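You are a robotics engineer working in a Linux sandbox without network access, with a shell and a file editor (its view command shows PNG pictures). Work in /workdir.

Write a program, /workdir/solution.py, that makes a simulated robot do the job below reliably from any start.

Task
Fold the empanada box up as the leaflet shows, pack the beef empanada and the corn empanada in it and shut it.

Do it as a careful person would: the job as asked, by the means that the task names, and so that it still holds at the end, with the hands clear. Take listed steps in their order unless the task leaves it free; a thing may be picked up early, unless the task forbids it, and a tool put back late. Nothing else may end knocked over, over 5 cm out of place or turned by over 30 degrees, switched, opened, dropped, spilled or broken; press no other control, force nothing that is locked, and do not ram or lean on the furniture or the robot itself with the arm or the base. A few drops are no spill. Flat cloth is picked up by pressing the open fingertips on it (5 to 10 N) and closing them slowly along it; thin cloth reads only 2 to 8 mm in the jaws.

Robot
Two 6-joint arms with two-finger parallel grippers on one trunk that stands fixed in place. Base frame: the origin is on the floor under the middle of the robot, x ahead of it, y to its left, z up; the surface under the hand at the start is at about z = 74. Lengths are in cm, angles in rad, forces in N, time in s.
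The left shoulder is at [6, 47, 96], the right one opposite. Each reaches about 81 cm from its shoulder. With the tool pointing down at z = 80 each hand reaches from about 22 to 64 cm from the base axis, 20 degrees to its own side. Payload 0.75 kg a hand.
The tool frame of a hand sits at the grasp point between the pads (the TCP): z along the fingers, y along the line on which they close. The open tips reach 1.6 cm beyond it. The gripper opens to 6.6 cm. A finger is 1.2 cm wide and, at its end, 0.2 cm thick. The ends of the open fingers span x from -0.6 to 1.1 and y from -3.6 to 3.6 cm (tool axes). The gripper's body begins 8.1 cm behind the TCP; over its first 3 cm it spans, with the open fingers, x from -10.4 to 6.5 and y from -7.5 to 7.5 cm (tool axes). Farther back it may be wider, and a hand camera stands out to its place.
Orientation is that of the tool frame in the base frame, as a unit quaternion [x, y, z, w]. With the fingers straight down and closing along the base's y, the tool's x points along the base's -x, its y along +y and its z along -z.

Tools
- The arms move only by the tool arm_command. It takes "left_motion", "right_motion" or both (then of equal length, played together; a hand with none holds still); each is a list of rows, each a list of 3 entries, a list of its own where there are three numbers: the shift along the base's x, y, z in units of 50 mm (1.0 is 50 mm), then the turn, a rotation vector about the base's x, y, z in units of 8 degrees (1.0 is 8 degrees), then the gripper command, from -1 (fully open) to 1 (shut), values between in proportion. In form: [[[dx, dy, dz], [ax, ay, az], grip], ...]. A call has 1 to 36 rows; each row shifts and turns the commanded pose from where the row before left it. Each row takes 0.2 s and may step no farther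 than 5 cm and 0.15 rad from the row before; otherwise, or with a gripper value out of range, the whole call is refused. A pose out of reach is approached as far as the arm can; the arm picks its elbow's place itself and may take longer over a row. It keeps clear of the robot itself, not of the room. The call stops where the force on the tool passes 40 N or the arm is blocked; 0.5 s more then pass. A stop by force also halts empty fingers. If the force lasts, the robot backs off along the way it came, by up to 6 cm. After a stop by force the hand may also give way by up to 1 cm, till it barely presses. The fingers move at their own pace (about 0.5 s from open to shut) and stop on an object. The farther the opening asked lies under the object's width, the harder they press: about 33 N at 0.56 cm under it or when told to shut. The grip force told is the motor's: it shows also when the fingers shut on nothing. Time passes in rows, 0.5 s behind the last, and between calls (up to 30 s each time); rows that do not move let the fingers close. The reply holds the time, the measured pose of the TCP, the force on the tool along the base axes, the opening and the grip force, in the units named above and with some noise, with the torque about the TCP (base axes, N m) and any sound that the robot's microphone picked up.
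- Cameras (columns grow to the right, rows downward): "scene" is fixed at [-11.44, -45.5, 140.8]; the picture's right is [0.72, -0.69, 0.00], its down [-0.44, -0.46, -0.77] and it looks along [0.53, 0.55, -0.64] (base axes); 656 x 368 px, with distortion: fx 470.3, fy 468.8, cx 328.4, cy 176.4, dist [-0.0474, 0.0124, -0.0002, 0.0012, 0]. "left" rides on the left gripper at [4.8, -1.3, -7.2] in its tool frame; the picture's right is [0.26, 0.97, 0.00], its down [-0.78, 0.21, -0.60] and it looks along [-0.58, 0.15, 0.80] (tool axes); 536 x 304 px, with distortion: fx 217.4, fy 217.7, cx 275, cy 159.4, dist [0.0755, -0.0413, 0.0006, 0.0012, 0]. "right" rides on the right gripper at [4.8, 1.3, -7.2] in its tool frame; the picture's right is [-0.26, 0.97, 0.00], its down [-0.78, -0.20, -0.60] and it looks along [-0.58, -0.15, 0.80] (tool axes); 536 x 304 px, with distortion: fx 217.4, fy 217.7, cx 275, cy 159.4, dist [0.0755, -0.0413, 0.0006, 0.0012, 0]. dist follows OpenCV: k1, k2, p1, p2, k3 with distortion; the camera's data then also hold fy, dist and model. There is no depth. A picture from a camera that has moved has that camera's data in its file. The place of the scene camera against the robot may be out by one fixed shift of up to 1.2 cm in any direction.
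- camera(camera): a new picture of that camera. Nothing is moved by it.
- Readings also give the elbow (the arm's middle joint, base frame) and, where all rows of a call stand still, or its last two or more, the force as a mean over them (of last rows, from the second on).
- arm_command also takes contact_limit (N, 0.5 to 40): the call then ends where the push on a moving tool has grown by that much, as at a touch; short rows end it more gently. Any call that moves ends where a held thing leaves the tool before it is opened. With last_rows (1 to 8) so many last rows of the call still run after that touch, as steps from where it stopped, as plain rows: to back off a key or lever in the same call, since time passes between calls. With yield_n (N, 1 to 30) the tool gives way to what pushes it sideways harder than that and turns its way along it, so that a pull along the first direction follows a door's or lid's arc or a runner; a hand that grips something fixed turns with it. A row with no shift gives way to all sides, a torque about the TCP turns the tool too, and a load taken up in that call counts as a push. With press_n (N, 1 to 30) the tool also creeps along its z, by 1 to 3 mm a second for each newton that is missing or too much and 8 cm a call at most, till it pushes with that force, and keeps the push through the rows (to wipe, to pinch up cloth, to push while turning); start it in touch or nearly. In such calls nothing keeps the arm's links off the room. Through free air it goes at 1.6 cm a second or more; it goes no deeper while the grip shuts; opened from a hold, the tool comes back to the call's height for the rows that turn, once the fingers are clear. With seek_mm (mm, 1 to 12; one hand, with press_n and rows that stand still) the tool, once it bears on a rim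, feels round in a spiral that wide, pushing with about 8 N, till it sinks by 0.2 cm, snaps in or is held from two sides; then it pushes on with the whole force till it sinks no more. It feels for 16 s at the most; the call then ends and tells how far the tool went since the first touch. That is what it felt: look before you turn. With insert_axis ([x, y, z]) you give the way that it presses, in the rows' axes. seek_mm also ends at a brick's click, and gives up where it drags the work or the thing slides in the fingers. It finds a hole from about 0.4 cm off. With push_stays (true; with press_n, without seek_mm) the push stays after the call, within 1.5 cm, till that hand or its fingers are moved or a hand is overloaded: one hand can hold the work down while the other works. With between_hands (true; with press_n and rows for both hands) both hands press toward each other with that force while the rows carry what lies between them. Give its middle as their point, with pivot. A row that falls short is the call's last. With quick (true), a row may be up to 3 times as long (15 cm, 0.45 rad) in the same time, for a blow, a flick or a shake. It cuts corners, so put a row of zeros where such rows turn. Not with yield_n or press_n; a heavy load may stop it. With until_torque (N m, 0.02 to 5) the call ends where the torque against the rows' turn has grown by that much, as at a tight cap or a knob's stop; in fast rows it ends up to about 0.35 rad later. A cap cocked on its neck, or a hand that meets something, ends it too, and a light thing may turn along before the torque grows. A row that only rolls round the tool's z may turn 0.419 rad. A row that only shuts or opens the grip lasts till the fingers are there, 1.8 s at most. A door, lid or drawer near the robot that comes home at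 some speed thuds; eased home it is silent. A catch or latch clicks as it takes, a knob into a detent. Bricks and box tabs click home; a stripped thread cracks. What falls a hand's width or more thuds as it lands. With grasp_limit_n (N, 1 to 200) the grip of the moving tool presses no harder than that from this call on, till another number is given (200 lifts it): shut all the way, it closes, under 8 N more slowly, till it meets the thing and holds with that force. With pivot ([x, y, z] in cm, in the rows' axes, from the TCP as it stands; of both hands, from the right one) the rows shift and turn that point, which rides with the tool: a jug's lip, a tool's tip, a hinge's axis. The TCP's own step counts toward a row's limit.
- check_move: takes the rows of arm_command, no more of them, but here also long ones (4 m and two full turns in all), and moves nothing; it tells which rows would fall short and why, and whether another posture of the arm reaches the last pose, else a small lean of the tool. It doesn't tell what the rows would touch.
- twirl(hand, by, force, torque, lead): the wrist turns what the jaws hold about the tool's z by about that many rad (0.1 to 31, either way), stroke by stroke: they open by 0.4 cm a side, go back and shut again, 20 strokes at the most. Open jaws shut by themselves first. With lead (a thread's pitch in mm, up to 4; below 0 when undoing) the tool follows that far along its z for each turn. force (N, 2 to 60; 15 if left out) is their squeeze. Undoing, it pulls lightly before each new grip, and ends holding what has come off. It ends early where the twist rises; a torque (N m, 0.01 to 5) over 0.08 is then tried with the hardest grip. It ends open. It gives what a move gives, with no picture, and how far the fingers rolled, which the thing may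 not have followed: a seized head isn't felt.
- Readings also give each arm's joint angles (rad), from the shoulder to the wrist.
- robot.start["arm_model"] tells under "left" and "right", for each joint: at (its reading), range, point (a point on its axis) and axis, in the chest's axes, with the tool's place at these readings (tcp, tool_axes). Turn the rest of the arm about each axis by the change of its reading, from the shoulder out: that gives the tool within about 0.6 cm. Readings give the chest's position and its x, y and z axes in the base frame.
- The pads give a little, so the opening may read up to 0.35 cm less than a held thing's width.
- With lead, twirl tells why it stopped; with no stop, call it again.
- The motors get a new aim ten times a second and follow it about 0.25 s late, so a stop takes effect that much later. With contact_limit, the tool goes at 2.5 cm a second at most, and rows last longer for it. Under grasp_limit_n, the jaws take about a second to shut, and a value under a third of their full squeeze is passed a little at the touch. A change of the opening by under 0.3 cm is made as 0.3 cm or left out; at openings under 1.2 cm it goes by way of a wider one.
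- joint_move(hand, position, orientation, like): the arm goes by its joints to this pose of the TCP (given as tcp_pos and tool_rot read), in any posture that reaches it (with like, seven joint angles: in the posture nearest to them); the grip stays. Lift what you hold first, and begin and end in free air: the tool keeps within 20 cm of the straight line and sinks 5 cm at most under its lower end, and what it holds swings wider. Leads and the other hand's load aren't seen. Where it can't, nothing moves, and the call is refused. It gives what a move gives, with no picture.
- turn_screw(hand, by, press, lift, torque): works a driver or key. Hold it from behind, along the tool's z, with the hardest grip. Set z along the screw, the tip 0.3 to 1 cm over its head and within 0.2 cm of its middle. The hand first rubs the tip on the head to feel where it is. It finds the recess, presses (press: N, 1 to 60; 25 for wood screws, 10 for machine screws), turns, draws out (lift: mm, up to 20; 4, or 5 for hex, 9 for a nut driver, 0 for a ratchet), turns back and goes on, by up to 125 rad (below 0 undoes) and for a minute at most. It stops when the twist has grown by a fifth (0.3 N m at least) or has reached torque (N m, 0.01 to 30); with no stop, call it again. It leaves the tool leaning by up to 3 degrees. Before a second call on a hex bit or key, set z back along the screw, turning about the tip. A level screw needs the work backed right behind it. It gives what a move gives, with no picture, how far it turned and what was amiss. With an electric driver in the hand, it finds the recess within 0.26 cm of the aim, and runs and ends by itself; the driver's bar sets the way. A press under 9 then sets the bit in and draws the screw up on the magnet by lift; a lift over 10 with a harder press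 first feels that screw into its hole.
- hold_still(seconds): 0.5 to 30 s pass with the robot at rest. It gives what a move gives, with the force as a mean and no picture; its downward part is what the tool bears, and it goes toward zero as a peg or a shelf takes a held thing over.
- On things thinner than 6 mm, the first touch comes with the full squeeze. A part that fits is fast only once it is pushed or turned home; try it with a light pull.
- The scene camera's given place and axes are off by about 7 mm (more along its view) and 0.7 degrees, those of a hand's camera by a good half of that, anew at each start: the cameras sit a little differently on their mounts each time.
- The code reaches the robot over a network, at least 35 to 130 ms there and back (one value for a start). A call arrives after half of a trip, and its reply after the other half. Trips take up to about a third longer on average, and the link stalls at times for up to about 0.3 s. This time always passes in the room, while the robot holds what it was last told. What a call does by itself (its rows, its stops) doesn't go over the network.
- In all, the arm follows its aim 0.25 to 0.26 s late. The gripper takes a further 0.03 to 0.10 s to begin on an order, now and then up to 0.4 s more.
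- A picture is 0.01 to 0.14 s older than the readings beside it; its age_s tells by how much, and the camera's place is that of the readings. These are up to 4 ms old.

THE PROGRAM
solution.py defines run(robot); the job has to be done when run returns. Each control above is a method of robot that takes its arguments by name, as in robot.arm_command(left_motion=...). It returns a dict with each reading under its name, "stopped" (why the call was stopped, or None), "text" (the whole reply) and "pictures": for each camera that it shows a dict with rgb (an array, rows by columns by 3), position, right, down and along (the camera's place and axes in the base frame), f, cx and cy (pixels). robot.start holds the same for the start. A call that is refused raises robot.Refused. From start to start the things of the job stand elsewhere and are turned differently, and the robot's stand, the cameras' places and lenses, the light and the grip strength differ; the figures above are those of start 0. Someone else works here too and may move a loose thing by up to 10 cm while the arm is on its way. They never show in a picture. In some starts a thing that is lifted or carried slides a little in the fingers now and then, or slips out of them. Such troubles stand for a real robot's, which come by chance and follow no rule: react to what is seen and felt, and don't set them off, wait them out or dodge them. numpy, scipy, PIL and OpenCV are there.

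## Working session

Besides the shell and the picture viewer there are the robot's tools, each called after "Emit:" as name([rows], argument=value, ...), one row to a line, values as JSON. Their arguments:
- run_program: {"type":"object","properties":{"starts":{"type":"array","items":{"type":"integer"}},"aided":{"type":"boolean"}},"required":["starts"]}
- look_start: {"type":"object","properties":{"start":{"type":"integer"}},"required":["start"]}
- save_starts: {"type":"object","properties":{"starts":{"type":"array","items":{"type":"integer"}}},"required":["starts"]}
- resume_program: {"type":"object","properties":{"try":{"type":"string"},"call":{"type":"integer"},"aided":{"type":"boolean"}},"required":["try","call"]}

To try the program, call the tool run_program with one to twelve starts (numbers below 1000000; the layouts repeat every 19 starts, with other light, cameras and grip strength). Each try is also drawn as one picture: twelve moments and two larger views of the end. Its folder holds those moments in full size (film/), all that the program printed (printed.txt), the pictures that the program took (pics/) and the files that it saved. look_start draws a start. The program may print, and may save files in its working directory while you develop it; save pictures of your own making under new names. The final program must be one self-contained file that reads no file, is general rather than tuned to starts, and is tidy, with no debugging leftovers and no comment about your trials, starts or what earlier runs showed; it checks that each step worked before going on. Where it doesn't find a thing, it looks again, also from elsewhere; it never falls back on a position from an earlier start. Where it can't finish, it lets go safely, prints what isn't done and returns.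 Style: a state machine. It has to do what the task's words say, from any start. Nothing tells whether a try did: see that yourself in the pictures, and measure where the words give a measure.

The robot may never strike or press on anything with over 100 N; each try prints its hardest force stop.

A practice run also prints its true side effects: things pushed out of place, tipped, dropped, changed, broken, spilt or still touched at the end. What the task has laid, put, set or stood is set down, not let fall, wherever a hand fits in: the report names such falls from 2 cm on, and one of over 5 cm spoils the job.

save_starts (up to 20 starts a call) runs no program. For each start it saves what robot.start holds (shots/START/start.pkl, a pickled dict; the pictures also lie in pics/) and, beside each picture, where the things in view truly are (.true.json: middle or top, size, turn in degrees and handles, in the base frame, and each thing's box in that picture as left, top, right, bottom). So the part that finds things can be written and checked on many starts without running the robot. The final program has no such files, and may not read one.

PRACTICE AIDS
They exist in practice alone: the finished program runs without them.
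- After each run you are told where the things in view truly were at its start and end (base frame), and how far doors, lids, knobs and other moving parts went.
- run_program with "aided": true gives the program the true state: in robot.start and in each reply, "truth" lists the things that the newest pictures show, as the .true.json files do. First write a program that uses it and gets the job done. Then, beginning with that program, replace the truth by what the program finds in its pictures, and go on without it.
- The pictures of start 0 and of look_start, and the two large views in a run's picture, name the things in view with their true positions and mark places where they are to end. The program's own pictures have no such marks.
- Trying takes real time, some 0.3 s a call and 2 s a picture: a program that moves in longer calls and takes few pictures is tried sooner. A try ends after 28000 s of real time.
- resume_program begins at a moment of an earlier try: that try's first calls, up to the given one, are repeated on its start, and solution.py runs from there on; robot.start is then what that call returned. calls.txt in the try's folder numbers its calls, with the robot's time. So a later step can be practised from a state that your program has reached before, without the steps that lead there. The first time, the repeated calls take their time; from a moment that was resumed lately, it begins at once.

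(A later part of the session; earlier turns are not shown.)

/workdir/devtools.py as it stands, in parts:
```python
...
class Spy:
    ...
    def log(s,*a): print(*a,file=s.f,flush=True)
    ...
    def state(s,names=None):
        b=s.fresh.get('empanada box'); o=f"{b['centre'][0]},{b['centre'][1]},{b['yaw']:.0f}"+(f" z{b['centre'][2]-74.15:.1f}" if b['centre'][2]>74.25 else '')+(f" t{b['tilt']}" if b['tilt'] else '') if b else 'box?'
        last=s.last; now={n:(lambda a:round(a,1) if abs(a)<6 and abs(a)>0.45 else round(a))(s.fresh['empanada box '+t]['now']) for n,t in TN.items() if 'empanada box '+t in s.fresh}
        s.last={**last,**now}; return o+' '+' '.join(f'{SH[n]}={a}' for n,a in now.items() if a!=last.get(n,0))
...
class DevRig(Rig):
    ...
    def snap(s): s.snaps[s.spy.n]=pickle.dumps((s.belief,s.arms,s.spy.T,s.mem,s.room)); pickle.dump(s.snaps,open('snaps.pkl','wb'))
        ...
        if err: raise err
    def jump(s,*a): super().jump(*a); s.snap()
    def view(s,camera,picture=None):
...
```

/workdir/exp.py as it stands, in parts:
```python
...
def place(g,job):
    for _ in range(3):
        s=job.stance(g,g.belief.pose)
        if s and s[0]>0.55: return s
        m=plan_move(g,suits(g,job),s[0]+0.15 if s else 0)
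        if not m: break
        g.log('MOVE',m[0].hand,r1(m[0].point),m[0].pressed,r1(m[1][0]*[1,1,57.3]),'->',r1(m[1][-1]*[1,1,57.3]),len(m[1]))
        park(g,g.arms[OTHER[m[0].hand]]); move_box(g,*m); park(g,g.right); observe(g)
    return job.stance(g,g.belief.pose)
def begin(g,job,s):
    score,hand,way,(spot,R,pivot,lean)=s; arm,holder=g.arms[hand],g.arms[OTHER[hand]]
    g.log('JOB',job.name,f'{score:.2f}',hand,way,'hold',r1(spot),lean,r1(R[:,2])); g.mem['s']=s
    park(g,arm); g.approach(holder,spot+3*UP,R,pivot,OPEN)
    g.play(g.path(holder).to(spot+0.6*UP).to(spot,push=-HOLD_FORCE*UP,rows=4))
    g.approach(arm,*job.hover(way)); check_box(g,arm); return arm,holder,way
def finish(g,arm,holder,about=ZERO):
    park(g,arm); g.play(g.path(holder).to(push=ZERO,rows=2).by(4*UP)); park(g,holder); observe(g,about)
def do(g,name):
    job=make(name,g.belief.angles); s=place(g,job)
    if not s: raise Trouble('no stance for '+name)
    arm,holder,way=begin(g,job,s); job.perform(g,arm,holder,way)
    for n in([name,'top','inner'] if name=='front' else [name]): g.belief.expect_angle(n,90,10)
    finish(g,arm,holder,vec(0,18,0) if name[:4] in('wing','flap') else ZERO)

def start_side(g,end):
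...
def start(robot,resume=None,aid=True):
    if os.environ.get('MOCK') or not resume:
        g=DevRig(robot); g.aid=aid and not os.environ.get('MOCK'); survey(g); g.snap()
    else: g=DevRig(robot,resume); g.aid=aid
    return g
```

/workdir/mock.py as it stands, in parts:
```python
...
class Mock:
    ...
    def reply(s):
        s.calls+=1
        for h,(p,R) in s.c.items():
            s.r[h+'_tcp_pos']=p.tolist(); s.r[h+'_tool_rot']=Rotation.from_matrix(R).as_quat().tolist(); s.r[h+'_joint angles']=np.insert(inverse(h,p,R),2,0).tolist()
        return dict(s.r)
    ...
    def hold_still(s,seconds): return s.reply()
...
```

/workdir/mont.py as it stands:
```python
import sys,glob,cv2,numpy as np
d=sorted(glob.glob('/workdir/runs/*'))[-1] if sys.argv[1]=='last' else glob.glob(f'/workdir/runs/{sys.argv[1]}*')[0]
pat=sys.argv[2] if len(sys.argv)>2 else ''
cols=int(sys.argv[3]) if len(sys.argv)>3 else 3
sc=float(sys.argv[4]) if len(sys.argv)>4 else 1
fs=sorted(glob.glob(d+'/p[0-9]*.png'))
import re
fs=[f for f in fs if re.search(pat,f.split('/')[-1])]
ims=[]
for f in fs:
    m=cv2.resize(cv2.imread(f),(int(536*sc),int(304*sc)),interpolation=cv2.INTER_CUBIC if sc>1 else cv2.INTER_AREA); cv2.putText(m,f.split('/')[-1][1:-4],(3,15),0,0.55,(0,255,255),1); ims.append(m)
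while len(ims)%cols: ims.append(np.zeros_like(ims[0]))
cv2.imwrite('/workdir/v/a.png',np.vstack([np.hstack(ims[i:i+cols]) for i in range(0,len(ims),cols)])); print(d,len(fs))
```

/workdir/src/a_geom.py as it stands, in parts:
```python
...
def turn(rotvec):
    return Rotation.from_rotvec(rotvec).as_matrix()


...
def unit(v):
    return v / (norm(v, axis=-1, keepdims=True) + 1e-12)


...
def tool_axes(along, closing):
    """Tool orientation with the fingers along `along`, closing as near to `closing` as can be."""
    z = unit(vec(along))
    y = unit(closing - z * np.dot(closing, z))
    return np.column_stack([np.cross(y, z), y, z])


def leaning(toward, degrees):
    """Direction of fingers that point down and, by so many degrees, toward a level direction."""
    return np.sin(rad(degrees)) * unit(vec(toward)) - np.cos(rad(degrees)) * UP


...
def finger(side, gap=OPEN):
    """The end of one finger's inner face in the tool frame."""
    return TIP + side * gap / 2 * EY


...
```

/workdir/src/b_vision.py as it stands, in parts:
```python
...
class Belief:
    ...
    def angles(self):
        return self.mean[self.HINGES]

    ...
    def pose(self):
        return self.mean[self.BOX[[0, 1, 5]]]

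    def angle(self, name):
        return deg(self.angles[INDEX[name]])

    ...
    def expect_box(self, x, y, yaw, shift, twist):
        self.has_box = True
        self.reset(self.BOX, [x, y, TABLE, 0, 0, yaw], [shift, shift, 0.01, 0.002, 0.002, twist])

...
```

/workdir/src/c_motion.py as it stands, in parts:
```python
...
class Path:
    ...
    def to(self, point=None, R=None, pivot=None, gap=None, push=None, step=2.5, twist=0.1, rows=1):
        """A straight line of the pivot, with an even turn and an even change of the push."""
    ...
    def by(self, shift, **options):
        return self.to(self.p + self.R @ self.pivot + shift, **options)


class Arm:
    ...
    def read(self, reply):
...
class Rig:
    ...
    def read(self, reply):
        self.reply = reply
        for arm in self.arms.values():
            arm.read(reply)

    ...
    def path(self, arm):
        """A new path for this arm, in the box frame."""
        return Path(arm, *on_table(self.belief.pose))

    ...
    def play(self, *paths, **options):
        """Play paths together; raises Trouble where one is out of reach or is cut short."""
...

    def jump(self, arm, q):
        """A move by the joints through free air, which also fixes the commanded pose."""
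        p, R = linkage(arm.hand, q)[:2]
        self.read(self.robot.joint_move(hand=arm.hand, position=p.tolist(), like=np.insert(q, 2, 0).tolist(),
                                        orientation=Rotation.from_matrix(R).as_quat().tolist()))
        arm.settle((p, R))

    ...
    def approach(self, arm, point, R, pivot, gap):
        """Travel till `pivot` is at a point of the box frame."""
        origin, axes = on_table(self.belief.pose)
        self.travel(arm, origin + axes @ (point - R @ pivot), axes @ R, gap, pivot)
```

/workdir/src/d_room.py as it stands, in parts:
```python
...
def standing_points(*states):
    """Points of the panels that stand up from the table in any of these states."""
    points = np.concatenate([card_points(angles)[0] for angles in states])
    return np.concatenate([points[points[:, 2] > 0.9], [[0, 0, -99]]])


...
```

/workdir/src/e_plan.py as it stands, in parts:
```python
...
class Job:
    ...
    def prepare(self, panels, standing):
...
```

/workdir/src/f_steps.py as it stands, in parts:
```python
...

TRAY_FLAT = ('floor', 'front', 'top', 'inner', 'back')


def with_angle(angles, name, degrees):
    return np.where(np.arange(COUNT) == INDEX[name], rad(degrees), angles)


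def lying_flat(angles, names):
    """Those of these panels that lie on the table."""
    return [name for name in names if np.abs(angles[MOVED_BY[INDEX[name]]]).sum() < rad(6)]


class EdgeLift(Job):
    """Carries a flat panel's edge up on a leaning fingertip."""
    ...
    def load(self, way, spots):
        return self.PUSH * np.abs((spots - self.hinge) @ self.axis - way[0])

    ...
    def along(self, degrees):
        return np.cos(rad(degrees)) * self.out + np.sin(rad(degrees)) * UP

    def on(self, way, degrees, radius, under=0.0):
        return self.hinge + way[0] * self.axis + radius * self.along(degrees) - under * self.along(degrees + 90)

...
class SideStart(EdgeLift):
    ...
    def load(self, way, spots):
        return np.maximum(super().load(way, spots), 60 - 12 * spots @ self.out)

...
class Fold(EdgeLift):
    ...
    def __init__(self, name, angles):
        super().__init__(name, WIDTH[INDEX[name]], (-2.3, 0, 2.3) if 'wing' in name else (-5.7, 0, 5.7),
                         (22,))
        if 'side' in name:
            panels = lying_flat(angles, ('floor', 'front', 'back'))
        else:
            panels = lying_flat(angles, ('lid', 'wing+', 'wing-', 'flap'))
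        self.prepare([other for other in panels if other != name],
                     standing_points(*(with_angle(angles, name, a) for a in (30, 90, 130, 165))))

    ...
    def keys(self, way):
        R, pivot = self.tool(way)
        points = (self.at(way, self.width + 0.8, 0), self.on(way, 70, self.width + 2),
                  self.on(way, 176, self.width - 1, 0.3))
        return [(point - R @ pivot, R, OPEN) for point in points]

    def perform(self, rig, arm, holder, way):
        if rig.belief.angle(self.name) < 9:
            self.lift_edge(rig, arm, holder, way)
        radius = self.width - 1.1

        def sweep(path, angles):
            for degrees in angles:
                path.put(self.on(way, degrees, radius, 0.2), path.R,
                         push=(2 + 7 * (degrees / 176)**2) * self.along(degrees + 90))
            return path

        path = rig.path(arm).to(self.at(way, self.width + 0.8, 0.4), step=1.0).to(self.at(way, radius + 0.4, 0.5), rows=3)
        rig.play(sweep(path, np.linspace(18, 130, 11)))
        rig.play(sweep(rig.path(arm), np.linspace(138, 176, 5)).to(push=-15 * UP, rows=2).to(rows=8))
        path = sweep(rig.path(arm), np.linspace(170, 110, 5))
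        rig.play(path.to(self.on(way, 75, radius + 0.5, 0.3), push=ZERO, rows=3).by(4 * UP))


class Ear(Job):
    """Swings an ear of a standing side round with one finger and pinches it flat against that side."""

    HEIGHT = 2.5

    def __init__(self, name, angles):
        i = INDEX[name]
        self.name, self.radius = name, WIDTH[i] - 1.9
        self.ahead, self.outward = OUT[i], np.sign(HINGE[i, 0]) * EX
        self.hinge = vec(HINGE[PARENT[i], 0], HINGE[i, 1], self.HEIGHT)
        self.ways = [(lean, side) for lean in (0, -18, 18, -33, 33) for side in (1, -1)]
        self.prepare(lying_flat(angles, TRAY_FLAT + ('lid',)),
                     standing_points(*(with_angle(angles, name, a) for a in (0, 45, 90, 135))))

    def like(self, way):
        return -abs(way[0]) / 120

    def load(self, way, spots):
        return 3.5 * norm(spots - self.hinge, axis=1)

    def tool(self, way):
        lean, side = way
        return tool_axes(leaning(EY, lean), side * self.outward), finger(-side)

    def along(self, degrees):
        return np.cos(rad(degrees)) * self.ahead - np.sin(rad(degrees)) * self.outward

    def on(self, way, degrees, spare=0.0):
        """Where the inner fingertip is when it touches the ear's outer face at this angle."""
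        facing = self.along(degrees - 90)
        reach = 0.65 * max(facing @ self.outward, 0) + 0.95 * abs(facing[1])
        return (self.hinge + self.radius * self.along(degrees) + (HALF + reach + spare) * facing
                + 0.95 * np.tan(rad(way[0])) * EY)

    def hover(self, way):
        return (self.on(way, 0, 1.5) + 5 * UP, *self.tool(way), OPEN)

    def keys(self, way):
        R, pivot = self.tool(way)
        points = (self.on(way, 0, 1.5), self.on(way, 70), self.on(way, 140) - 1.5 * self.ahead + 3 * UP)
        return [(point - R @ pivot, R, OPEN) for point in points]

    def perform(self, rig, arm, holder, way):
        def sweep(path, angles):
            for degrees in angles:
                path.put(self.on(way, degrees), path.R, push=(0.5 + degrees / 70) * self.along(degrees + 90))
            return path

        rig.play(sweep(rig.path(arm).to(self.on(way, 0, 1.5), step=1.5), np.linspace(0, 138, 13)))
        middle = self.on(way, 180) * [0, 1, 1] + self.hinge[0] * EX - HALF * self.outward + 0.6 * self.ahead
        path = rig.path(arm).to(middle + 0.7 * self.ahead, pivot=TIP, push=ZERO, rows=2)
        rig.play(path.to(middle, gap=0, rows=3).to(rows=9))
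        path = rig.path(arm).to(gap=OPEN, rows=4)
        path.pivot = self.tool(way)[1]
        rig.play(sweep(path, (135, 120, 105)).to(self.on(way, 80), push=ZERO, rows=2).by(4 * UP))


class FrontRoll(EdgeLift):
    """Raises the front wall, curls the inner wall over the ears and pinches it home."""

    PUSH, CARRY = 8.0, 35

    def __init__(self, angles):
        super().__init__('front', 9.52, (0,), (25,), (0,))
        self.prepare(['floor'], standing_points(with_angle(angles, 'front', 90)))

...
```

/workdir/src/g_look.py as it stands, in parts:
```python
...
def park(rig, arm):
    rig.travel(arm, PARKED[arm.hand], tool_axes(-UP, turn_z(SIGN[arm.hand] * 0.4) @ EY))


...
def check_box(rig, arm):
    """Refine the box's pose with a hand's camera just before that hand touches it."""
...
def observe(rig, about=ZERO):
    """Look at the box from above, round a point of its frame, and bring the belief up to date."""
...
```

View /workdir/start0/pics/000_scene.png

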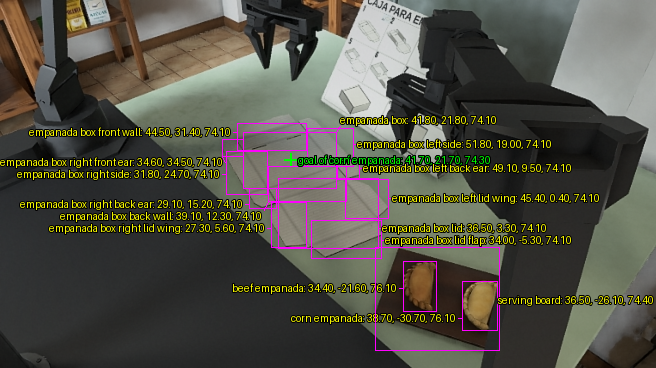

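```bash
cd /workdir && python3 -c "
import json
for t in json.load(open('shots/0/pics/000_scene.true.json')) if 0 else []: pass
import glob
f=glob.glob('shots/0/pics/*scene*.true.json')[0]
d=json.load(open(f))
for t in (d if isinstance(d,list) else d.get('things',d)):
    print(json.dumps(t)[:420])
"; ls runs/026_start0 runs/026_start0/film | head -80
```

```text
{"name": "empanada box", "centre": [41.8, 21.8, 74.1], "size": [16.3, 15.3, 0.3], "yaw": 164.0, "tilt": 0, "foot_top_z": [74.0, 74.3], "box": [243, 132, 336, 188]}
{"name": "beef empanada", "centre": [34.4, -21.6, 76.1], "size": [9.4, 4.4, 2.5], "yaw": 32.0, "tilt": 0, "foot_top_z": [74.8, 77.3], "box": [403, 261, 436, 311]}
{"name": "empanada box inside", "top": [41.7, 21.7, 74.3], "size": [13.6, 11.6], "yaw": 164.0}
{"name": "corn empanada", "centre": [38.7, -30.7, 76.1], "size": [9.4, 4.4, 2.5], "yaw": 17.0, "tilt": 0, "foot_top_z": [74.8, 77.3], "box": [462, 281, 497, 330]}
{"name": "serving board", "centre": [36.5, -26.1, 74.4], "size": [15.0, 21.0, 0.8], "yaw": 25.0, "tilt": 0, "foot_top_z": [74.0, 74.8], "box": [375, 247, 499, 350]}
{"name": "empanada box lid flap", "centre": [34.0, -5.3, 74.1], "handles": [[33.7, -6.4, 74.1]], "moves": "turns", "axis": [-0.96, 0.27, 0.0], "pivot": [34.5, -3.6, 74.1], "now": 0.0, "shut_open": [90.0, 0.0], "box": [311, 220, 381, 258]}
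{"name": "empanada box left lid wing", "centre": [45.4, 0.4, 74.1], "handles": [[46.3, -0.9, 74.1]], "moves": "turns", "axis": [-0.27, -0.96, 0.0], "pivot": [43.9, 1.1, 74.1], "now": 0.0, "shut_open": [90.0, 0.0], "box": [345, 179, 388, 218]}
{"name": "empanada box lid", "centre": [36.5, 3.3, 74.1], "moves": "turns", "axis": [-0.96, 0.27, 0.0], "pivot": [38.4, 10.1, 74.1], "now": 0.0, "shut_open": [90.0, 0.0], "box": [278, 178, 378, 248]}
{"name": "empanada box right back ear", "centre": [29.1, 15.2, 74.1], "handles": [[29.0, 13.3, 74.1]], "moves": "turns", "axis": [-0.96, 0.27, 0.0], "pivot": [29.7, 17.7, 74.1], "now": 0.0, "shut_open": [90.0, 0.0], "box": [249, 188, 276, 208]}
{"name": "empanada box back wall", "centre": [39.1, 12.3, 74.1], "moves": "turns", "axis": [-0.96, 0.27, 0.0], "pivot": [39.7, 14.5, 74.1], "now": -0.0, "shut_open": [90.0, 0.0], "box": [268, 166, 346, 201]}
{"name": "empanada box right lid wing", "centre": [27.3, 5.6, 74.1], "handles": [[25.9, 4.9, 74.1]], "moves": "turns", "axis": [0.27, 0.96, 0.0], "pivot": [29.1, 5.4, 74.1], "now": 0.0, "shut_open": [90.0, 0.0], "box": [271, 202, 306, 247]}
{"name": "empanada box right side", "centre": [31.8, 24.7, 74.1], "moves": "turns", "axis": [0.27, 0.96, 0.0], "pivot": [33.9, 24.1, 74.1], "now": 0.0, "shut_open": [90.0, 0.0], "box": [226, 151, 267, 194]}
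{"name": "empanada box left back ear", "centre": [49.1, 9.5, 74.1], "handles": [[47.7, 7.9, 74.1]], "moves": "turns", "axis": [-0.96, 0.27, 0.0], "pivot": [49.8, 11.9, 74.1], "now": 0.0, "shut_open": [90.0, 0.0], "box": [337, 160, 359, 179]}
{"name": "empanada box left side", "centre": [51.8, 19.0, 74.1], "moves": "turns", "axis": [-0.27, -0.96, 0.0], "pivot": [49.6, 19.6, 74.1], "now": 0.0, "shut_open": [90.0, 0.0], "box": [307, 128, 353, 166]}
{"name": "empanada box front wall", "centre": [44.5, 31.4, 74.1], "moves": "turns", "axis": [0.96, -0.27, 0.0], "pivot": [43.9, 29.2, 74.1], "now": -0.0, "shut_open": [90.0, 0.0], "box": [237, 123, 306, 150]}
{"name": "empanada box right front ear", "centre": [34.6, 34.5, 74.1], "handles": [[35.6, 36.5, 74.1]], "moves": "turns", "axis": [0.96, -0.27, 0.0], "pivot": [33.7, 31.8, 74.1], "now": -0.0, "shut_open": [90.0, 0.0], "box": [222, 139, 243, 156]}
runs/026_start0:
calls.txt
film
film.png
log.txt
p029_left.png
p035_left.png
p040_right.png
p051_left.png
p054_left.png
p060_left.png
p065_left.png
pics
printed.txt
snaps.pkl
solution.py
v029_left.pkl
v035_left.pkl
v040_right.pkl
v051_left.pkl
v054_left.pkl
v060_left.pkl
v065_left.pkl

runs/026_start0/film:
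00_83s.png
01_89s.png
02_95s.png
03_101s.png
04_111s.png
05_117s.png
06_136s.png
07_147s.png
08_156s.png
09_169s.png
10_181s.png
11_182s.png
```

View /workdir/runs/026_start0/film.png

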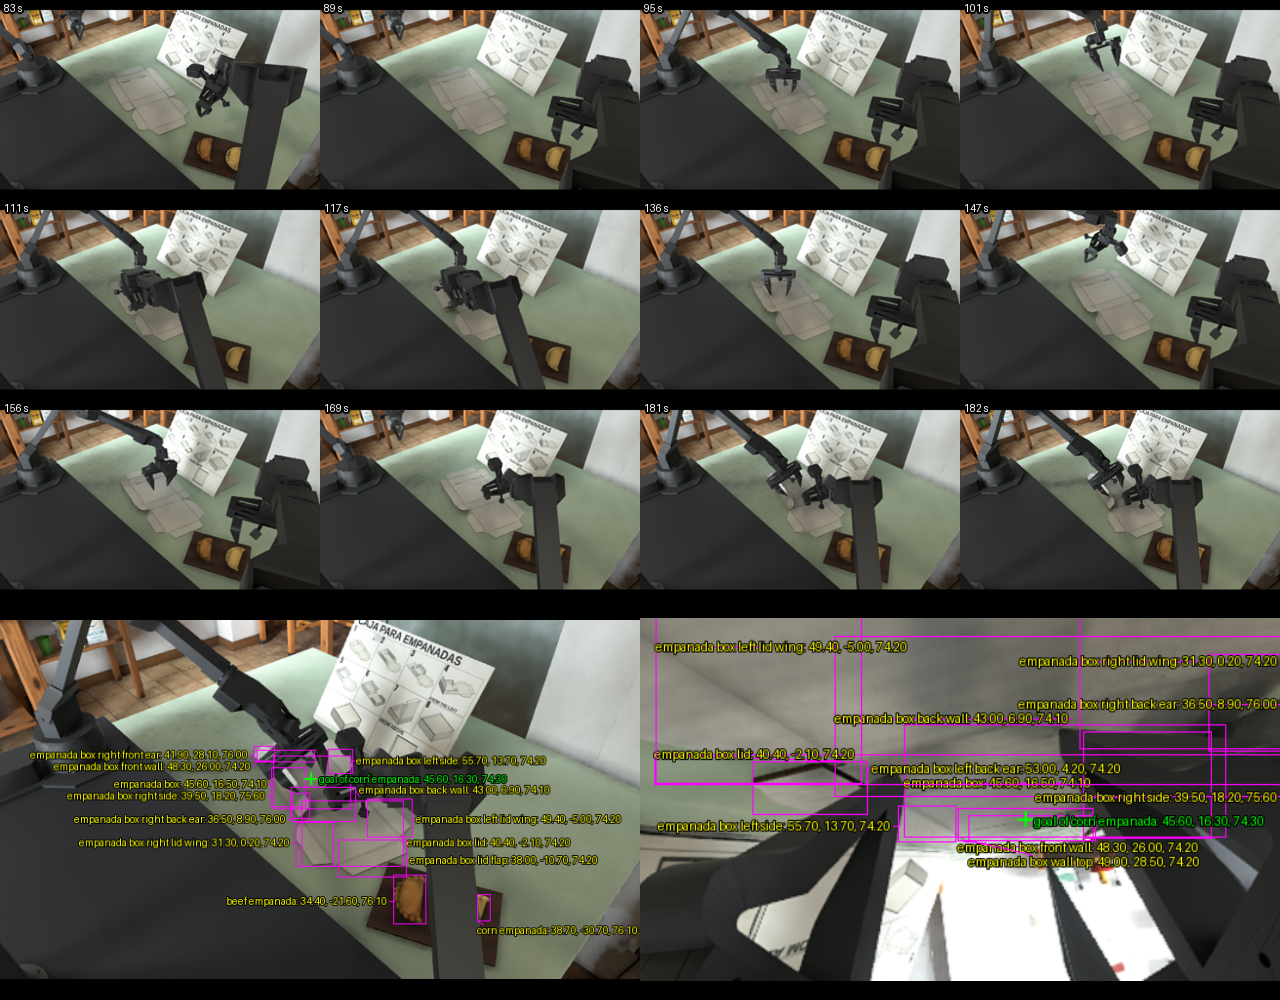

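```bash
cd /workdir
cat > solution.py <<'E'
import sys; sys.path.insert(0,'/workdir')
from exp import *
def run(robot):
    g=start(robot,('026',66))
    score,hand,way,hold=g.mem['s']; arm=g.arms[hand]
    job=EdgeLift('side+',WIDTH[INDEX['side+']],(0,),(22,)); radius=job.width-1.1
    def sweep(path,angles):
        for d in angles: path.put(job.on(way,d,radius,0.2),path.R,push=(2+7*(d/176)**2)*job.along(d+90))
        return path
    def release(tag):
        g.play(sweep(g.path(arm),(120,110,100,90,80,70)).to(job.on(way,50,radius,0.3),push=ZERO,rows=3).to(rows=3),tag='rel '+tag)
    def fold(): g.play(sweep(g.path(arm),np.linspace(60,130,8)).to(rows=2),tag='fold')
    def wait(t):
        while t>0:
            g.read(g.robot.hold_still(seconds=min(30,t))); t-=30; g.log('wait',g.spy.t,g.spy.state(),g.reply['left_ft_force'])
    release('0'); fold(); release('again'); fold(); wait(30); release('30'); fold(); wait(60); release('90'); wait(30); fold(); wait(120); release('210'); wait(60)
E
```

```text
(no output)
```

Emit:
resume_program(try="026_start0", call=66, aided=true)

```text
start 0: the program ran to its end; ended at 511 s after 19 calls; force stops 0; side effects: ebox back is still touched; picture: runs/027_start0/film.png
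truly, at the start (base frame, cm): empanada box middle [41.8, 21.8, 74.1], turned 164.0 degrees; beef empanada middle [34.4, -21.6, 76.1], turned 32.0 degrees; empanada box inside top [41.7, 21.7, 74.3], turned 164.0 degrees; corn empanada middle [38.7, -30.7, 76.1], turned 17.0 degrees; serving board middle [36.5, -26.1, 74.4], turned 25.0 degrees; empanada box lid flap middle [34.0, -5.3, 74.1], turned to 0.0 degrees (shut 90.0, open 0.0); empanada box left lid wing middle [45.4, 0.4, 74.1], turned to 0.0 degrees (shut 90.0, open 0.0); empanada box lid middle [36.5, 3.3, 74.1], turned to 0.0 degrees (shut 90.0, open 0.0); empanada box right back ear middle [29.1, 15.2, 74.1], turned to 0.0 degrees (shut 90.0, open 0.0); empanada box back wall middle [39.1, 12.3, 74.1], turned to -0.0 degrees (shut 90.0, open 0.0); empanada box right lid wing middle [27.3, 5.6, 74.1], turned to 0.0 degrees (shut 90.0, open 0.0); empanada box right side middle [31.8, 24.7, 74.1], turned to 0.0 degrees (shut 90.0, open 0.0); empanada box left back ear middle [49.1, 9.5, 74.1], turned to 0.0 degrees (shut 90.0, open 0.0); empanada box left side middle [51.8, 19.0, 74.1], turned to 0.0 degrees (shut 90.0, open 0.0); empanada box front wall middle [44.5, 31.4, 74.1], turned to -0.0 degrees (shut 90.0, open 0.0); empanada box right front ear middle [34.6, 34.5, 74.1], turned to -0.0 degrees (shut 90.0, open 0.0)
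truly, at the end (base frame, cm): empanada box middle [45.6, 16.6, 74.2], turned 164.0 degrees; beef empanada middle [34.4, -21.6, 76.1], turned 32.0 degrees; empanada box inside top [45.5, 16.5, 74.3], turned 164.0 degrees; corn empanada middle [38.7, -30.7, 76.1], turned 17.0 degrees; empanada box back wall middle [42.8, 7.1, 74.1], turned to -0.0 degrees (shut 90.0, open 0.0); empanada box right back ear middle [35.0, 9.5, 76.4], turned to 8.6 degrees (shut 90.0, open 0.0); empanada box right side middle [37.4, 19.0, 76.4], turned to 80.4 degrees (shut 90.0, open 0.0); empanada box left back ear middle [52.8, 4.3, 74.2], turned to 0.2 degrees (shut 90.0, open 0.0); empanada box lid middle [40.2, -1.9, 74.2], turned to 0.4 degrees (shut 90.0, open 0.0); empanada box left lid wing middle [49.2, -4.8, 74.2], turned to 0.2 degrees (shut 90.0, open 0.0); empanada box left side middle [55.6, 13.8, 74.2], turned to 0.1 degrees (shut 90.0, open 0.0); empanada box right lid wing middle [31.1, 0.4, 74.2], turned to 0.0 degrees (shut 90.0, open 0.0); empanada box right front ear middle [40.1, 28.8, 76.4], turned to -1.1 degrees (shut 90.0, open 0.0); empanada box lid flap middle [37.7, -10.5, 74.2], turned to -0.0 degrees (shut 90.0, open 0.0); empanada box front wall middle [48.3, 26.2, 74.2], turned to 0.7 degrees (shut 90.0, open 0.0); empanada box wall top middle [49.0, 28.7, 74.2], turned to -0.0 degrees (shut 90.0, open 0.0)
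truly, parts that move: empanada box lid flap turns from 90 (shut) to 0 (open) degrees: 0 at the start, 0 to 0 on the way, -0 at the end; empanada box left lid wing turns from 90 (shut) to 0 (open) degrees: 0 at the start, 0 to 0.3 on the way, 0.2 at the end; empanada box lid turns from 90 (shut) to 0 (open) degrees: 0 at the start, -0.1 to 0.5 on the way, 0.4 at the end; empanada box right back ear turns from 90 (shut) to 0 (open) degrees: 0 at the start, -0.9 to 57 on the way, 8.6 at the end; empanada box back wall turns from 90 (shut) to 0 (open) degrees: -0 at the start, -0.1 to -0 on the way, -0 at the end; empanada box right lid wing turns from 90 (shut) to 0 (open) degrees: 0 at the start, 0 to 0 on the way, 0 at the end; empanada box right side turns from 90 (shut) to 0 (open) degrees: 0 at the start, 0 to 135.1 on the way, 80.4 at the end; empanada box left back ear turns from 90 (shut) to 0 (open) degrees: 0 at the start, 0 to 0.2 on the way, 0.2 at the end
```

```bash
cd /workdir && ./ll 40
```

```text
/workdir/runs/027_start0
67 rel 0 |l e[-0.01,-0.06,0.1] 0.5 F[-4,3,-2] | 45.4,16.6,164 F=0.7 L=0.5 S+=64 Ef+=-0.6 Eb+=11
68 fold |l e[-0.33,-0.17,0.17] 0.9 F[6,-2,4] | 45.5,16.6,164 F=0.8 S+=130 Ef+=-0.8 Eb+=0.5
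69 rel again |l e[-0.09,0.01,0.28] 0.4 F[-4,1,-2] | 45.5,16.6,164 S+=68 Eb+=10
70 fold |l e[-0.39,-0.23,0.04] 0.8 F[6,-1,4] | 45.5,16.6,164 F=0.9 S+=132 Ef+=-1.0 Eb+=0
wait 222.1 45.5,16.6,164 F=0.7 S+=134 [-3.2, 0.3, 3.0]
72 rel 30 |l e[-0.02,0.11,0.12] 0.6 F[-4,3,-3] | 45.5,16.6,164 S+=80 Eb+=10
73 fold |l e[-0.42,-0.26,0.06] 0.8 F[6,-3,4] | 45.5,16.6,164 F=0.8 L=0 S+=132 Eb+=0
wait 258.2 45.5,16.6,164 F=0.7 S+=135 [-4.2, 1.2, 1.4]
wait 288.9 45.5,16.6,164 Ef+=-1.2 Eb+=-0.9 [-2.9, -0.8, 3.0]
76 rel 90 |l e[-0.06,0.03,0.23] 0.3 F[-5,2,-2] | 45.5,16.6,164 S+=80 Eb+=9
wait 322.5 45.5,16.6,164  [0.8, -0.4, -1.5]
78 fold |l e[-0.36,-0.15,0.17] 1.0 F[5,-2,3] | 45.5,16.6,164 S+=130 Eb+=0.5
wait 355.6 45.5,16.6,164 S+=134 Eb+=0 [-2.3, -0.1, 2.9]
wait 386.1 45.5,16.6,164 Ef+=-1.1 [-2.6, -0.2, 2.9]
wait 416.7 45.6,16.6,164  [-3.6, -0.4, 2.4]
wait 447.2 45.6,16.6,164 S+=135 [-2.3, -0.5, 2.0]
83 rel 210 |l e[-0.04,0.05,0.2] 0.3 F[-4,2,-1] | 45.6,16.6,164 S+=80 Eb+=9
wait 480.8 45.6,16.6,164  [1.2, -1.8, -0.6]
wait 511.4 45.6,16.6,164  [0.1, -0.6, -0.2]
```

```bash
cd /workdir
python3 - <<'E'
import re
s=open('src/f_steps.py').read()
old=s[s.index("        rig.play(sweep(path, np.linspace(18, 130, 11)))"):s.index("class Ear(Job)")]
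new='''        rig.play(sweep(path, np.linspace(18, self.over, 14)).to(rows=2))
        rig.wait(CREASING)
        path = sweep(rig.path(arm), np.linspace(self.over - 10, 100, 4))
        rig.play(path.to(self.on(way, 65, radius + 0.5, 0.3), push=ZERO, rows=3).by(4 * UP))


'''
s=s.replace(old,new)
s=s.replace("""                         (22,))
        if 'side' in name:""","""                         (22,))
        self.over = 134 if 'side' in name else 170
        if 'side' in name:""")
s=s.replace("self.on(way, 176, self.width - 1, 0.3))","self.on(way, self.over, self.width - 1, 0.3))")
s=s.replace("for a in (30, 90, 130, 165))))","for a in (30, 90, 130, self.over))))")
s=s.replace("TRAY_FLAT = ('floor', 'front', 'top', 'inner', 'back')\n","TRAY_FLAT = ('floor', 'front', 'top', 'inner', 'back')\nCREASING = 20\n")
old=s[s.index("        rig.play(sweep(rig.path(arm).to(self.on(way, 0, 1.5), step=1.5)"):s.index("class FrontRoll")]
new='''        rig.play(sweep(rig.path(arm).to(self.on(way, 0, 1.5), step=1.5), np.linspace(0, 140, 13)).to(rows=2))
        rig.wait(CREASING)
        rig.play(sweep(rig.path(arm), (125, 110, 95)).to(self.on(way, 70), push=ZERO, rows=2).by(4 * UP))


'''
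s=s.replace(old,new)
open('src/f_steps.py','w').write(s)
s=open('src/c_motion.py').read()
s=s.replace('''    def jump(self, arm, q):''','''    def wait(self, seconds):
        self.read(self.robot.hold_still(seconds=seconds))

    def jump(self, arm, q):''')
open('src/c_motion.py','w').write(s)
s=open('devtools.py').read()
s=s.replace("    def jump(s,*a):","    def wait(s,t): super().wait(t); s.log(s.spy.n,'wait',s.spy.state()); s.snap()\n    def jump(s,*a):")
open('devtools.py','w').write(s)
E
cat > solution.py <<'E'
import sys; sys.path.insert(0,'/workdir')
from exp import *
def run(robot):
    g=start(robot,('026',60))
    if os.environ.get('MOCK'): start_side(g,'+')
    do(g,'side+'); start_side(g,'-'); do(g,'side-')
    for n in('front ear-','back ear-','back ear+','front ear+'): do(g,n)
E
python3 mock.py 0; grep 'JOB\|MOVE' /tmp/mock/0/log.txt
```

```text
0 ok 412s 182c 35p cpu9 M r1.0 M l0.7 M r1.0 M l0.8 l0.9 l1.0 M l0.9 l0.7
MOVE left [-0.0, 5.0, 0.3] True [41.8, 21.8, 164.0] -> [41.8, 17.8, 164.0] 3
JOB back ear+ 1.00 right (0, 0, -1, 14) hold [3.3, 2.1, 0.3] 40 [0.6, 0.3, -0.8]
MOVE left [-0.0, 7.9, 0.3] True [41.8, 17.8, 164.0] -> [43.3, 19.8, 164.0] 2
JOB side+ 0.70 left (-5.7, 0, -1, 22) hold [-3.3, 10.8, 0.3] 40 [-0.0, -0.6, -0.8]
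MOVE left [8.2, 3.5, 1.8] False [43.3, 19.8, 164.0] -> [37.3, 17.8, 164.0] 5
JOB back ear- 1.00 right (0, 0, 1, 26) hold [-3.3, 2.1, 0.3] 40 [0.0, 0.6, -0.8]
MOVE left [8.2, 3.5, 1.8] False [37.3, 17.8, 164.0] -> [32.8, 19.8, 174.0] 4
JOB side- 0.82 left (-5.7, 0, 1, 22) hold [-0.0, 5.0, 0.3] 40 [-0.3, -0.6, -0.8]
JOB front ear- 0.92 left (0, -1) hold [-0.0, 7.9, 0.3] 31 [-0.3, -0.4, -0.9]
JOB back ear- 1.00 left (0, -1) hold [-0.0, 19.5, 0.3] -18 [-0.0, -0.3, -1.0]
MOVE left [8.2, 3.5, 1.8] False [32.8, 19.8, 174.0] -> [41.8, 23.8, 184.0] 7
JOB back ear+ 0.99 left (0, 1) hold [3.3, 22.4, 0.3] -18 [-0.0, -0.3, -1.0]
JOB front ear+ 0.70 left (0, 1) hold [3.3, 13.7, 0.3] 31 [-0.3, -0.4, -0.9]
```

Emit:
resume_program(try="026_start0", call=60, aided=true)

```text
start 0: the program crashed; ended at 373 s after 60 calls; force stops 0; side effects: none; picture: runs/028_start0/film.png
truly, at the start (base frame, cm): empanada box middle [41.8, 21.8, 74.1], turned 164.0 degrees; beef empanada middle [34.4, -21.6, 76.1], turned 32.0 degrees; empanada box inside top [41.7, 21.7, 74.3], turned 164.0 degrees; corn empanada middle [38.7, -30.7, 76.1], turned 17.0 degrees; serving board middle [36.5, -26.1, 74.4], turned 25.0 degrees; empanada box lid flap middle [34.0, -5.3, 74.1], turned to 0.0 degrees (shut 90.0, open 0.0); empanada box left lid wing middle [45.4, 0.4, 74.1], turned to 0.0 degrees (shut 90.0, open 0.0); empanada box lid middle [36.5, 3.3, 74.1], turned to 0.0 degrees (shut 90.0, open 0.0); empanada box right back ear middle [29.1, 15.2, 74.1], turned to 0.0 degrees (shut 90.0, open 0.0); empanada box back wall middle [39.1, 12.3, 74.1], turned to -0.0 degrees (shut 90.0, open 0.0); empanada box right lid wing middle [27.3, 5.6, 74.1], turned to 0.0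 degrees (shut 90.0, open 0.0); empanada box right side middle [31.8, 24.7, 74.1], turned to 0.0 degrees (shut 90.0, open 0.0); empanada box left back ear middle [49.1, 9.5, 74.1], turned to 0.0 degrees (shut 90.0, open 0.0); empanada box left side middle [51.8, 19.0, 74.1], turned to 0.0 degrees (shut 90.0, open 0.0); empanada box front wall middle [44.5, 31.4, 74.1], turned to -0.0 degrees (shut 90.0, open 0.0); empanada box right front ear middle [34.6, 34.5, 74.1], turned to -0.0 degrees (shut 90.0, open 0.0)
truly, at the end (base frame, cm): empanada box middle [33.5, 19.2, 74.2], turned 176.0 degrees; beef empanada middle [34.4, -21.6, 76.1], turned 32.0 degrees; empanada box inside top [33.5, 19.0, 74.3], turned 176.0 degrees; corn empanada middle [38.7, -30.7, 76.1], turned 17.0 degrees; empanada box right side middle [25.0, 19.7, 76.4], turned to 80.4 degrees (shut 90.0, open 0.0); empanada box right front ear middle [25.6, 29.9, 76.4], turned to -1.2 degrees (shut 90.0, open 0.0); empanada box front wall middle [34.1, 29.1, 74.2], turned to 0.3 degrees (shut 90.0, open 0.0); empanada box wall top middle [34.3, 31.7, 74.2], turned to -0.0 degrees (shut 90.0, open 0.0); empanada box left side middle [42.7, 18.6, 76.1], turned to 60.8 degrees (shut 90.0, open 0.0); empanada box left front ear middle [43.3, 28.7, 76.1], turned to 0.8 degrees (shut 90.0, open 0.0); empanada box inner wall middle [34.4, 34.2, 74.2], turned to -0.0 degrees (shut 90.0, open 0.0); empanada box right back ear middle [24.7, 9.9, 76.4], turned to 8.6 degrees (shut 90.0, open 0.0); empanada box back wall middle [32.8, 9.3, 74.2], turned to 0.0 degrees (shut 90.0, open 0.0); empanada box left back ear middle [41.6, 8.8, 76.4], turned to 12.6 degrees (shut 90.0, open 0.0); empanada box lid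 middle [32.2, -0.1, 74.2], turned to -0.0 degrees (shut 90.0, open 0.0); serving board middle [36.5, -26.1, 74.4], turned 25.0 degrees
truly, parts that move: empanada box lid flap turns from 90 (shut) to 0 (open) degrees: 0 at the start, 0 to 0 on the way, 0 at the end; empanada box left lid wing turns from 90 (shut) to 0 (open) degrees: 0 at the start, -0.1 to 0.2 on the way, 0.1 at the end; empanada box lid turns from 90 (shut) to 0 (open) degrees: 0 at the start, -0.1 to 1.1 on the way, -0 at the end; empanada box right back ear turns from 90 (shut) to 0 (open) degrees: 0 at the start, -1.1 to 57 on the way, 8.6 at the end; empanada box back wall turns from 90 (shut) to 0 (open) degrees: -0 at the start, -1.4 to -0 on the way, 0 at the end; empanada box right lid wing turns from 90 (shut) to 0 (open) degrees: 0 at the start, 0 to 0.1 on the way, 0.1 at the end; empanada box right side turns from 90 (shut) to 0 (open) degrees: 0 at the start, 0 to 135.3 on the way, 80.4 at the end; empanada box left back ear turns from 90 (shut) to 0 (open) degrees: 0 at the start, 0 to 57.3 on the way, 12.6 at the end
Traceback (most recent call last):
  File "solution.py", line 6, in run
    do(g,'side+'); start_side(g,'-'); do(g,'side-')
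                                      ~~^^^^^^^^^^^
  File "/workdir/exp.py", line 29, in do
    finish(g,arm,holder,vec(0,18,0) if name[:4] in('wing','flap') else ZERO)
    ~~~~~~^^^^^^^^^^^^^^^^^^^^^^^^^^^^^^^^^^^^^^^^^^^^^^^^^^^^^^^^^^^^^^^^^^
  File "/workdir/exp.py", line 23, in finish
    park(g,arm); g.play(g.path(holder).to(push=ZERO,rows=2).by(4*UP)); park(g,holder); observe(g,about)
                                                                                       ~~~~~~~^^^^^^^^^
  File "/workdir/src/g_look.py", line 222, in observe
    raise Trouble('the box was not found')
sol.Trouble: the box was not found
```

```bash
cd /workdir && ./ll 200 | grep -v 'finish\|begin'
```

```text
/workdir/runs/028_start0
JOB side+ 0.90 left (-5.7, 0, 1, 22) hold [-3.3, 10.8, 0.3] 40 [-0.0, -0.6, -0.8]
65 look l ok 112/134 d[0.03, -0.15],0.1 err[0.3, -0.0],0 | 45.4,16.5,164  | 
66 perform |l e[-0.16,0.11,0.1] 0.9 F[7,-1,4] | 45.4,16.5,164 F=0.6 S+=133 Ef+=-0.8 Eb+=0
67 wait 45.5,16.5,164 S+=135 Ef+=-1.3 Eb+=-1.1
68 perform |l e[0.11,0.06,-0.05] 0.3 F[0,-1,-2] | 45.5,16.5,164 S+=80 Eb+=8
73 look l ok 222/300 d[0.05, 0.39],-0.6 err[0.2, 0.3],-0 | 45.6,16.6,164  | 
MOVE left [8.2, 3.5, 1.8] False [45.8, 16.9, 163.7] -> [38.3, 16.9, 163.7] 7
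76 look l ok 68/97 d[0.01, -0.08],0.0 err[0.2, 0.2],-0 | 45.6,16.6,164  | 
77 move_box |l e[-0.02,-0.03,-0.04] 0.3 F[0,0,4] o0.18/33 | 45.6,16.6,164 F=0.5 S+=89 Eb+=9
78 move_box |l e[0.05,-0.01,-0] 0.1 F[-1,0,0] o0.18/33 | 38.1,16.8,164 F=0 S+=90 Ef-=0.8
79 move_box |l e[0.17,0.13,-0.04] 0.2 F[1,-1,-3] | 38.1,16.8,164 S+=80
82 look l ok 198/218 d[-0.13, -0.17],0.2 err[0.1, -0.1],-0 | 38.1,16.8,164  | 
JOB back ear- 1.00 right (0, 0, 1, 26) hold [-3.3, 2.1, 0.3] 40 [0.0, 0.6, -0.8]
87 look r ok 199/240 d[0.22, 0.01],0.3 err[0.3, 0.0],0 | 38.1,16.7,164  | 
88 lift_edge |r e[0.11,0.08,0.05] 0.3 F[6,10,7] | 38.2,16.7,164 
89 lift_edge |r e[0.13,-0.73,0.56] 1.8 F[3,14,6] |l e[0.09,-0.21,-0.07] 1.0 F[6,-6,30] | 38.2,16.6,165 Eb-=51
90 lift_edge |r e[0.05,-0.07,0.08] 0.4 F[1,3,2] |l e[0.07,-0.19,-0.05] 0.9 F[10,-4,29] | 38.2,16.6,165 Eb-=22
91 perform |r e[-0.41,-0.03,0.14] 0.7 F[-1,1,3] o0.18/33 | 38.3,16.6,165 Eb-=56
92 perform |r e[-0.16,0.03,0.28] 1.6 F[-3,8,-0] o0.18/33 | 38.3,16.6,165 S-=18 Eb-=57
93 perform |r e[-0.55,0.23,0.29] 0.5 F[0,1,-3] | 38.3,16.6,165 S-=10 Eb-=18
98 look l ok 127/196 d[0.19, 0.02],0.5 err[0.3, 0.1],-0 | 38.3,16.6,165  | 
MOVE left [8.2, 3.5, 1.8] False [38.6, 16.7, 164.7] -> [34.1, 18.7, 174.7] 5
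101 look l ok 58/87 d[0.07, -0.15],0.5 err[0.3, -0.0],0 | 38.3,16.6,165  | 
102 move_box |l e[0.01,-0.07,0.02] 0.3 F[-1,0,5] o0.18/33 | 38.5,16.5,164 S+=89
103 move_box |l e[-0.1,0.03,0.04] 0.4 F[2,-3,-2] o0.18/32 | 33.8,18.7,174 S+=90
104 move_box |l e[0.19,0,-0] 0.2 F[0,-1,-3] | 33.8,18.7,174 S+=80
107 look l ok 174/185 d[-0.11, -0.05],-0.4 err[0.2, -0.0],0 | 33.8,18.7,174  | 
JOB side- 0.82 left (-5.7, 0, 1, 22) hold [-0.0, 5.0, 0.3] 40 [-0.3, -0.6, -0.8]
112 look l ok 134/147 d[0.17, 0.26],-0.3 err[0.3, 0.2],0 | 33.8,18.7,174  | 
113 perform |l e[-0.97,-0.29,1.22] 2.1 F[-16,1,7] | 33.5,18.9,176 B=-1.0 L=0.9 S-=100 Ef+=-1.2
114 wait 33.4,19.0,176 B=-1.4 L=1.1 S-=104 Eb-=13
115 perform |l e[0.16,-0.02,0.01] 0.2 F[1,-1,-1] | 33.4,19.0,176 B=0 L=0 S-=61
120 look l BAD 128/223 d[0.0, 0.0],0.0 err[0.6, -0.3],-2 | 33.5,19.2,176  | 
120 look l BAD 23/232 d[0.0, 0.0],0.0 err[-0.9, 3.5],-7 | 33.5,19.2,176  | 
    park(g,arm); g.play(g.path(holder).to(push=ZERO,rows=2).by(4*UP)); park(g,holder); observe(g,about)
                                                                                       ~~~~~~~^^^^^^^^^
  File "/workdir/src/g_look.py", line 222, in observe
    raise Trouble('the box was not found')
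sol.Trouble: the box was not found
```

```bash
cd /workdir
python3 mont.py last 'p1(07|20)' 2 1.3
```

```text
/workdir/runs/028_start0 2
```

View /workdir/v/a.png

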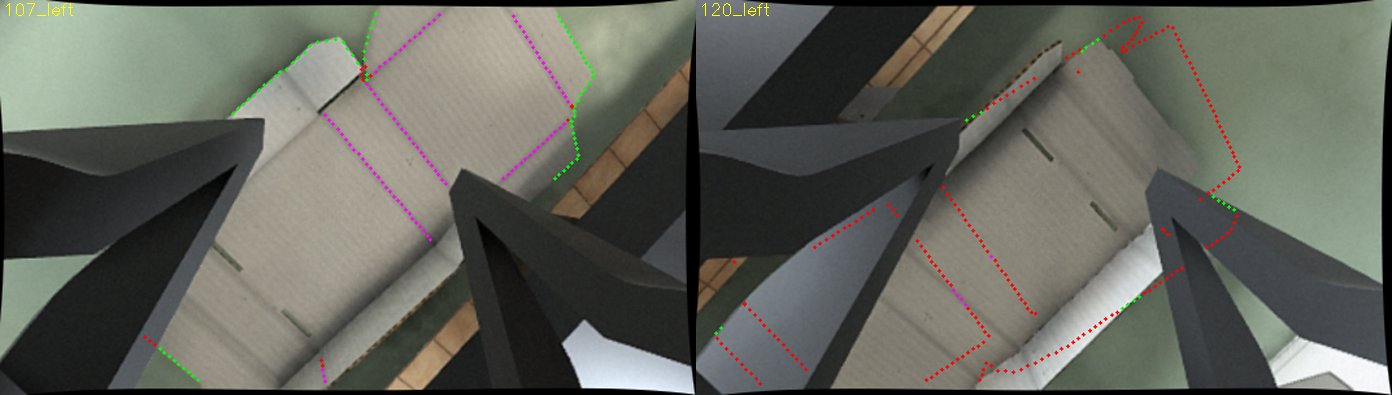

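```bash
cd /workdir
python3 - <<'E'
s=open('src/f_steps.py').read()
old=s[s.index("class Ear(Job)"):s.index("class FrontRoll")]
new='''class Ear(Job):
    """Swings an ear of a standing side round with one finger and holds it there till it is creased."""

    OVER = 140

    def __init__(self, name, angles):
        i, side = INDEX[name], PARENT[INDEX[name]]
        self.name, self.radius, swing = name, WIDTH[i] - 1.9, turn(angles[side] * AXIS[side])
        self.ahead, self.outward, self.inner = OUT[i], OUT[side], swing @ UP
        self.hinge = HINGE[side] + HINGE[i, 1] * EY + 2.2 * swing @ OUT[side]
        self.ways = [(lean, side) for lean in (0, -18, 18, -33, 33) for side in (1, -1)]
        self.prepare(lying_flat(angles, TRAY_FLAT + ('lid',)),
                     standing_points(*(with_angle(angles, name, a) for a in (0, 45, 90, 135))))

    def like(self, way):
        return -abs(way[0]) / 120

    def load(self, way, spots):
        return 3.5 * norm(spots - self.hinge, axis=1)

    def tool(self, way):
        lean, side = way
        return tool_axes(leaning(EY, lean), side * self.outward), finger(-side)

    def along(self, degrees):
        return np.cos(rad(degrees)) * self.ahead + np.sin(rad(degrees)) * self.inner

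    def on(self, way, degrees, spare=0.0):
        """Where the inner fingertip is when it touches the ear's outer face at this angle."""
        facing = unit(self.along(degrees - 90) * [1, 1, 0])
        reach = 0.65 * max(facing @ self.outward, 0) + 0.95 * abs(facing[1])
        return (self.hinge + self.radius * self.along(degrees) + (HALF + reach + spare) * facing
                + 0.95 * np.tan(rad(way[0])) * EY)

    def hover(self, way):
        return (self.on(way, 0, 2.0) + 5 * UP, *self.tool(way), OPEN)

    def keys(self, way):
        R, pivot = self.tool(way)
        points = (self.on(way, 0, 2.0), self.on(way, 70), self.on(way, self.OVER))
        return [(point - R @ pivot, R, OPEN) for point in points]

    def perform(self, rig, arm, holder, way):
        def sweep(path, angles):
            for degrees in angles:
                path.put(self.on(way, degrees), path.R, push=(0.5 + degrees / 70) * self.along(degrees + 90))
            return path

        rig.play(sweep(rig.path(arm).to(self.on(way, 0, 2.0), step=1.5), np.linspace(0, self.OVER, 13)).to(rows=2))
        rig.wait(CREASING)
        rig.play(sweep(rig.path(arm), (125, 110, 95)).to(self.on(way, 70), push=ZERO, rows=2).by(5 * UP))


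'''
s=s.replace(old,new)
open('src/f_steps.py','w').write(s)
s=open('exp.py').read()
s=s.replace("def finish(g,arm,holder,about=ZERO):\n    park(g,arm); g.play(g.path(holder).to(push=ZERO,rows=2).by(4*UP)); park(g,holder); observe(g,about)",
'''def see(g,about=ZERO):
    try: observe(g,about)
    except Trouble as e:
        g.log('OBSERVE FAILED',e); g.belief.expect_box(*(vec(g.spy.pose())+[0.25,0.05,0]),0.2,0.01); g.snap()
def finish(g,arm,holder,about=ZERO):
    park(g,arm)
    if holder: g.play(g.path(holder).to(push=ZERO,rows=2).by(4*UP)); park(g,holder)
    see(g,about)''')
s=s.replace("park(g,g.right); observe(g)","park(g,g.right); see(g)")
s=s.replace("g.approach(arm,*job.hover(way)); check_box(g,arm); return","g.approach(arm,*job.hover(way))\n    try: check_box(g,arm)\n    except Moved as e: g.log('CHECK',e)\n    return")
open('exp.py','w').write(s)
E
cat > solution.py <<'E'
import sys; sys.path.insert(0,'/workdir')
from exp import *
def run(robot):
    g=start(robot,('028',119))
    see(g)
    for n in('front ear-','back ear-','back ear+','front ear+'): do(g,n)
E
tail -8 runs/028_start0/calls.txt
```

```text
113 334.4 s arm_command
114 355.0 s hold_still
115 357.4 s arm_command
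116 362.4 s arm_command
117 363.7 s arm_command
118 369.3 s arm_command
119 373.3 s arm_command
120 373.3 s camera
```

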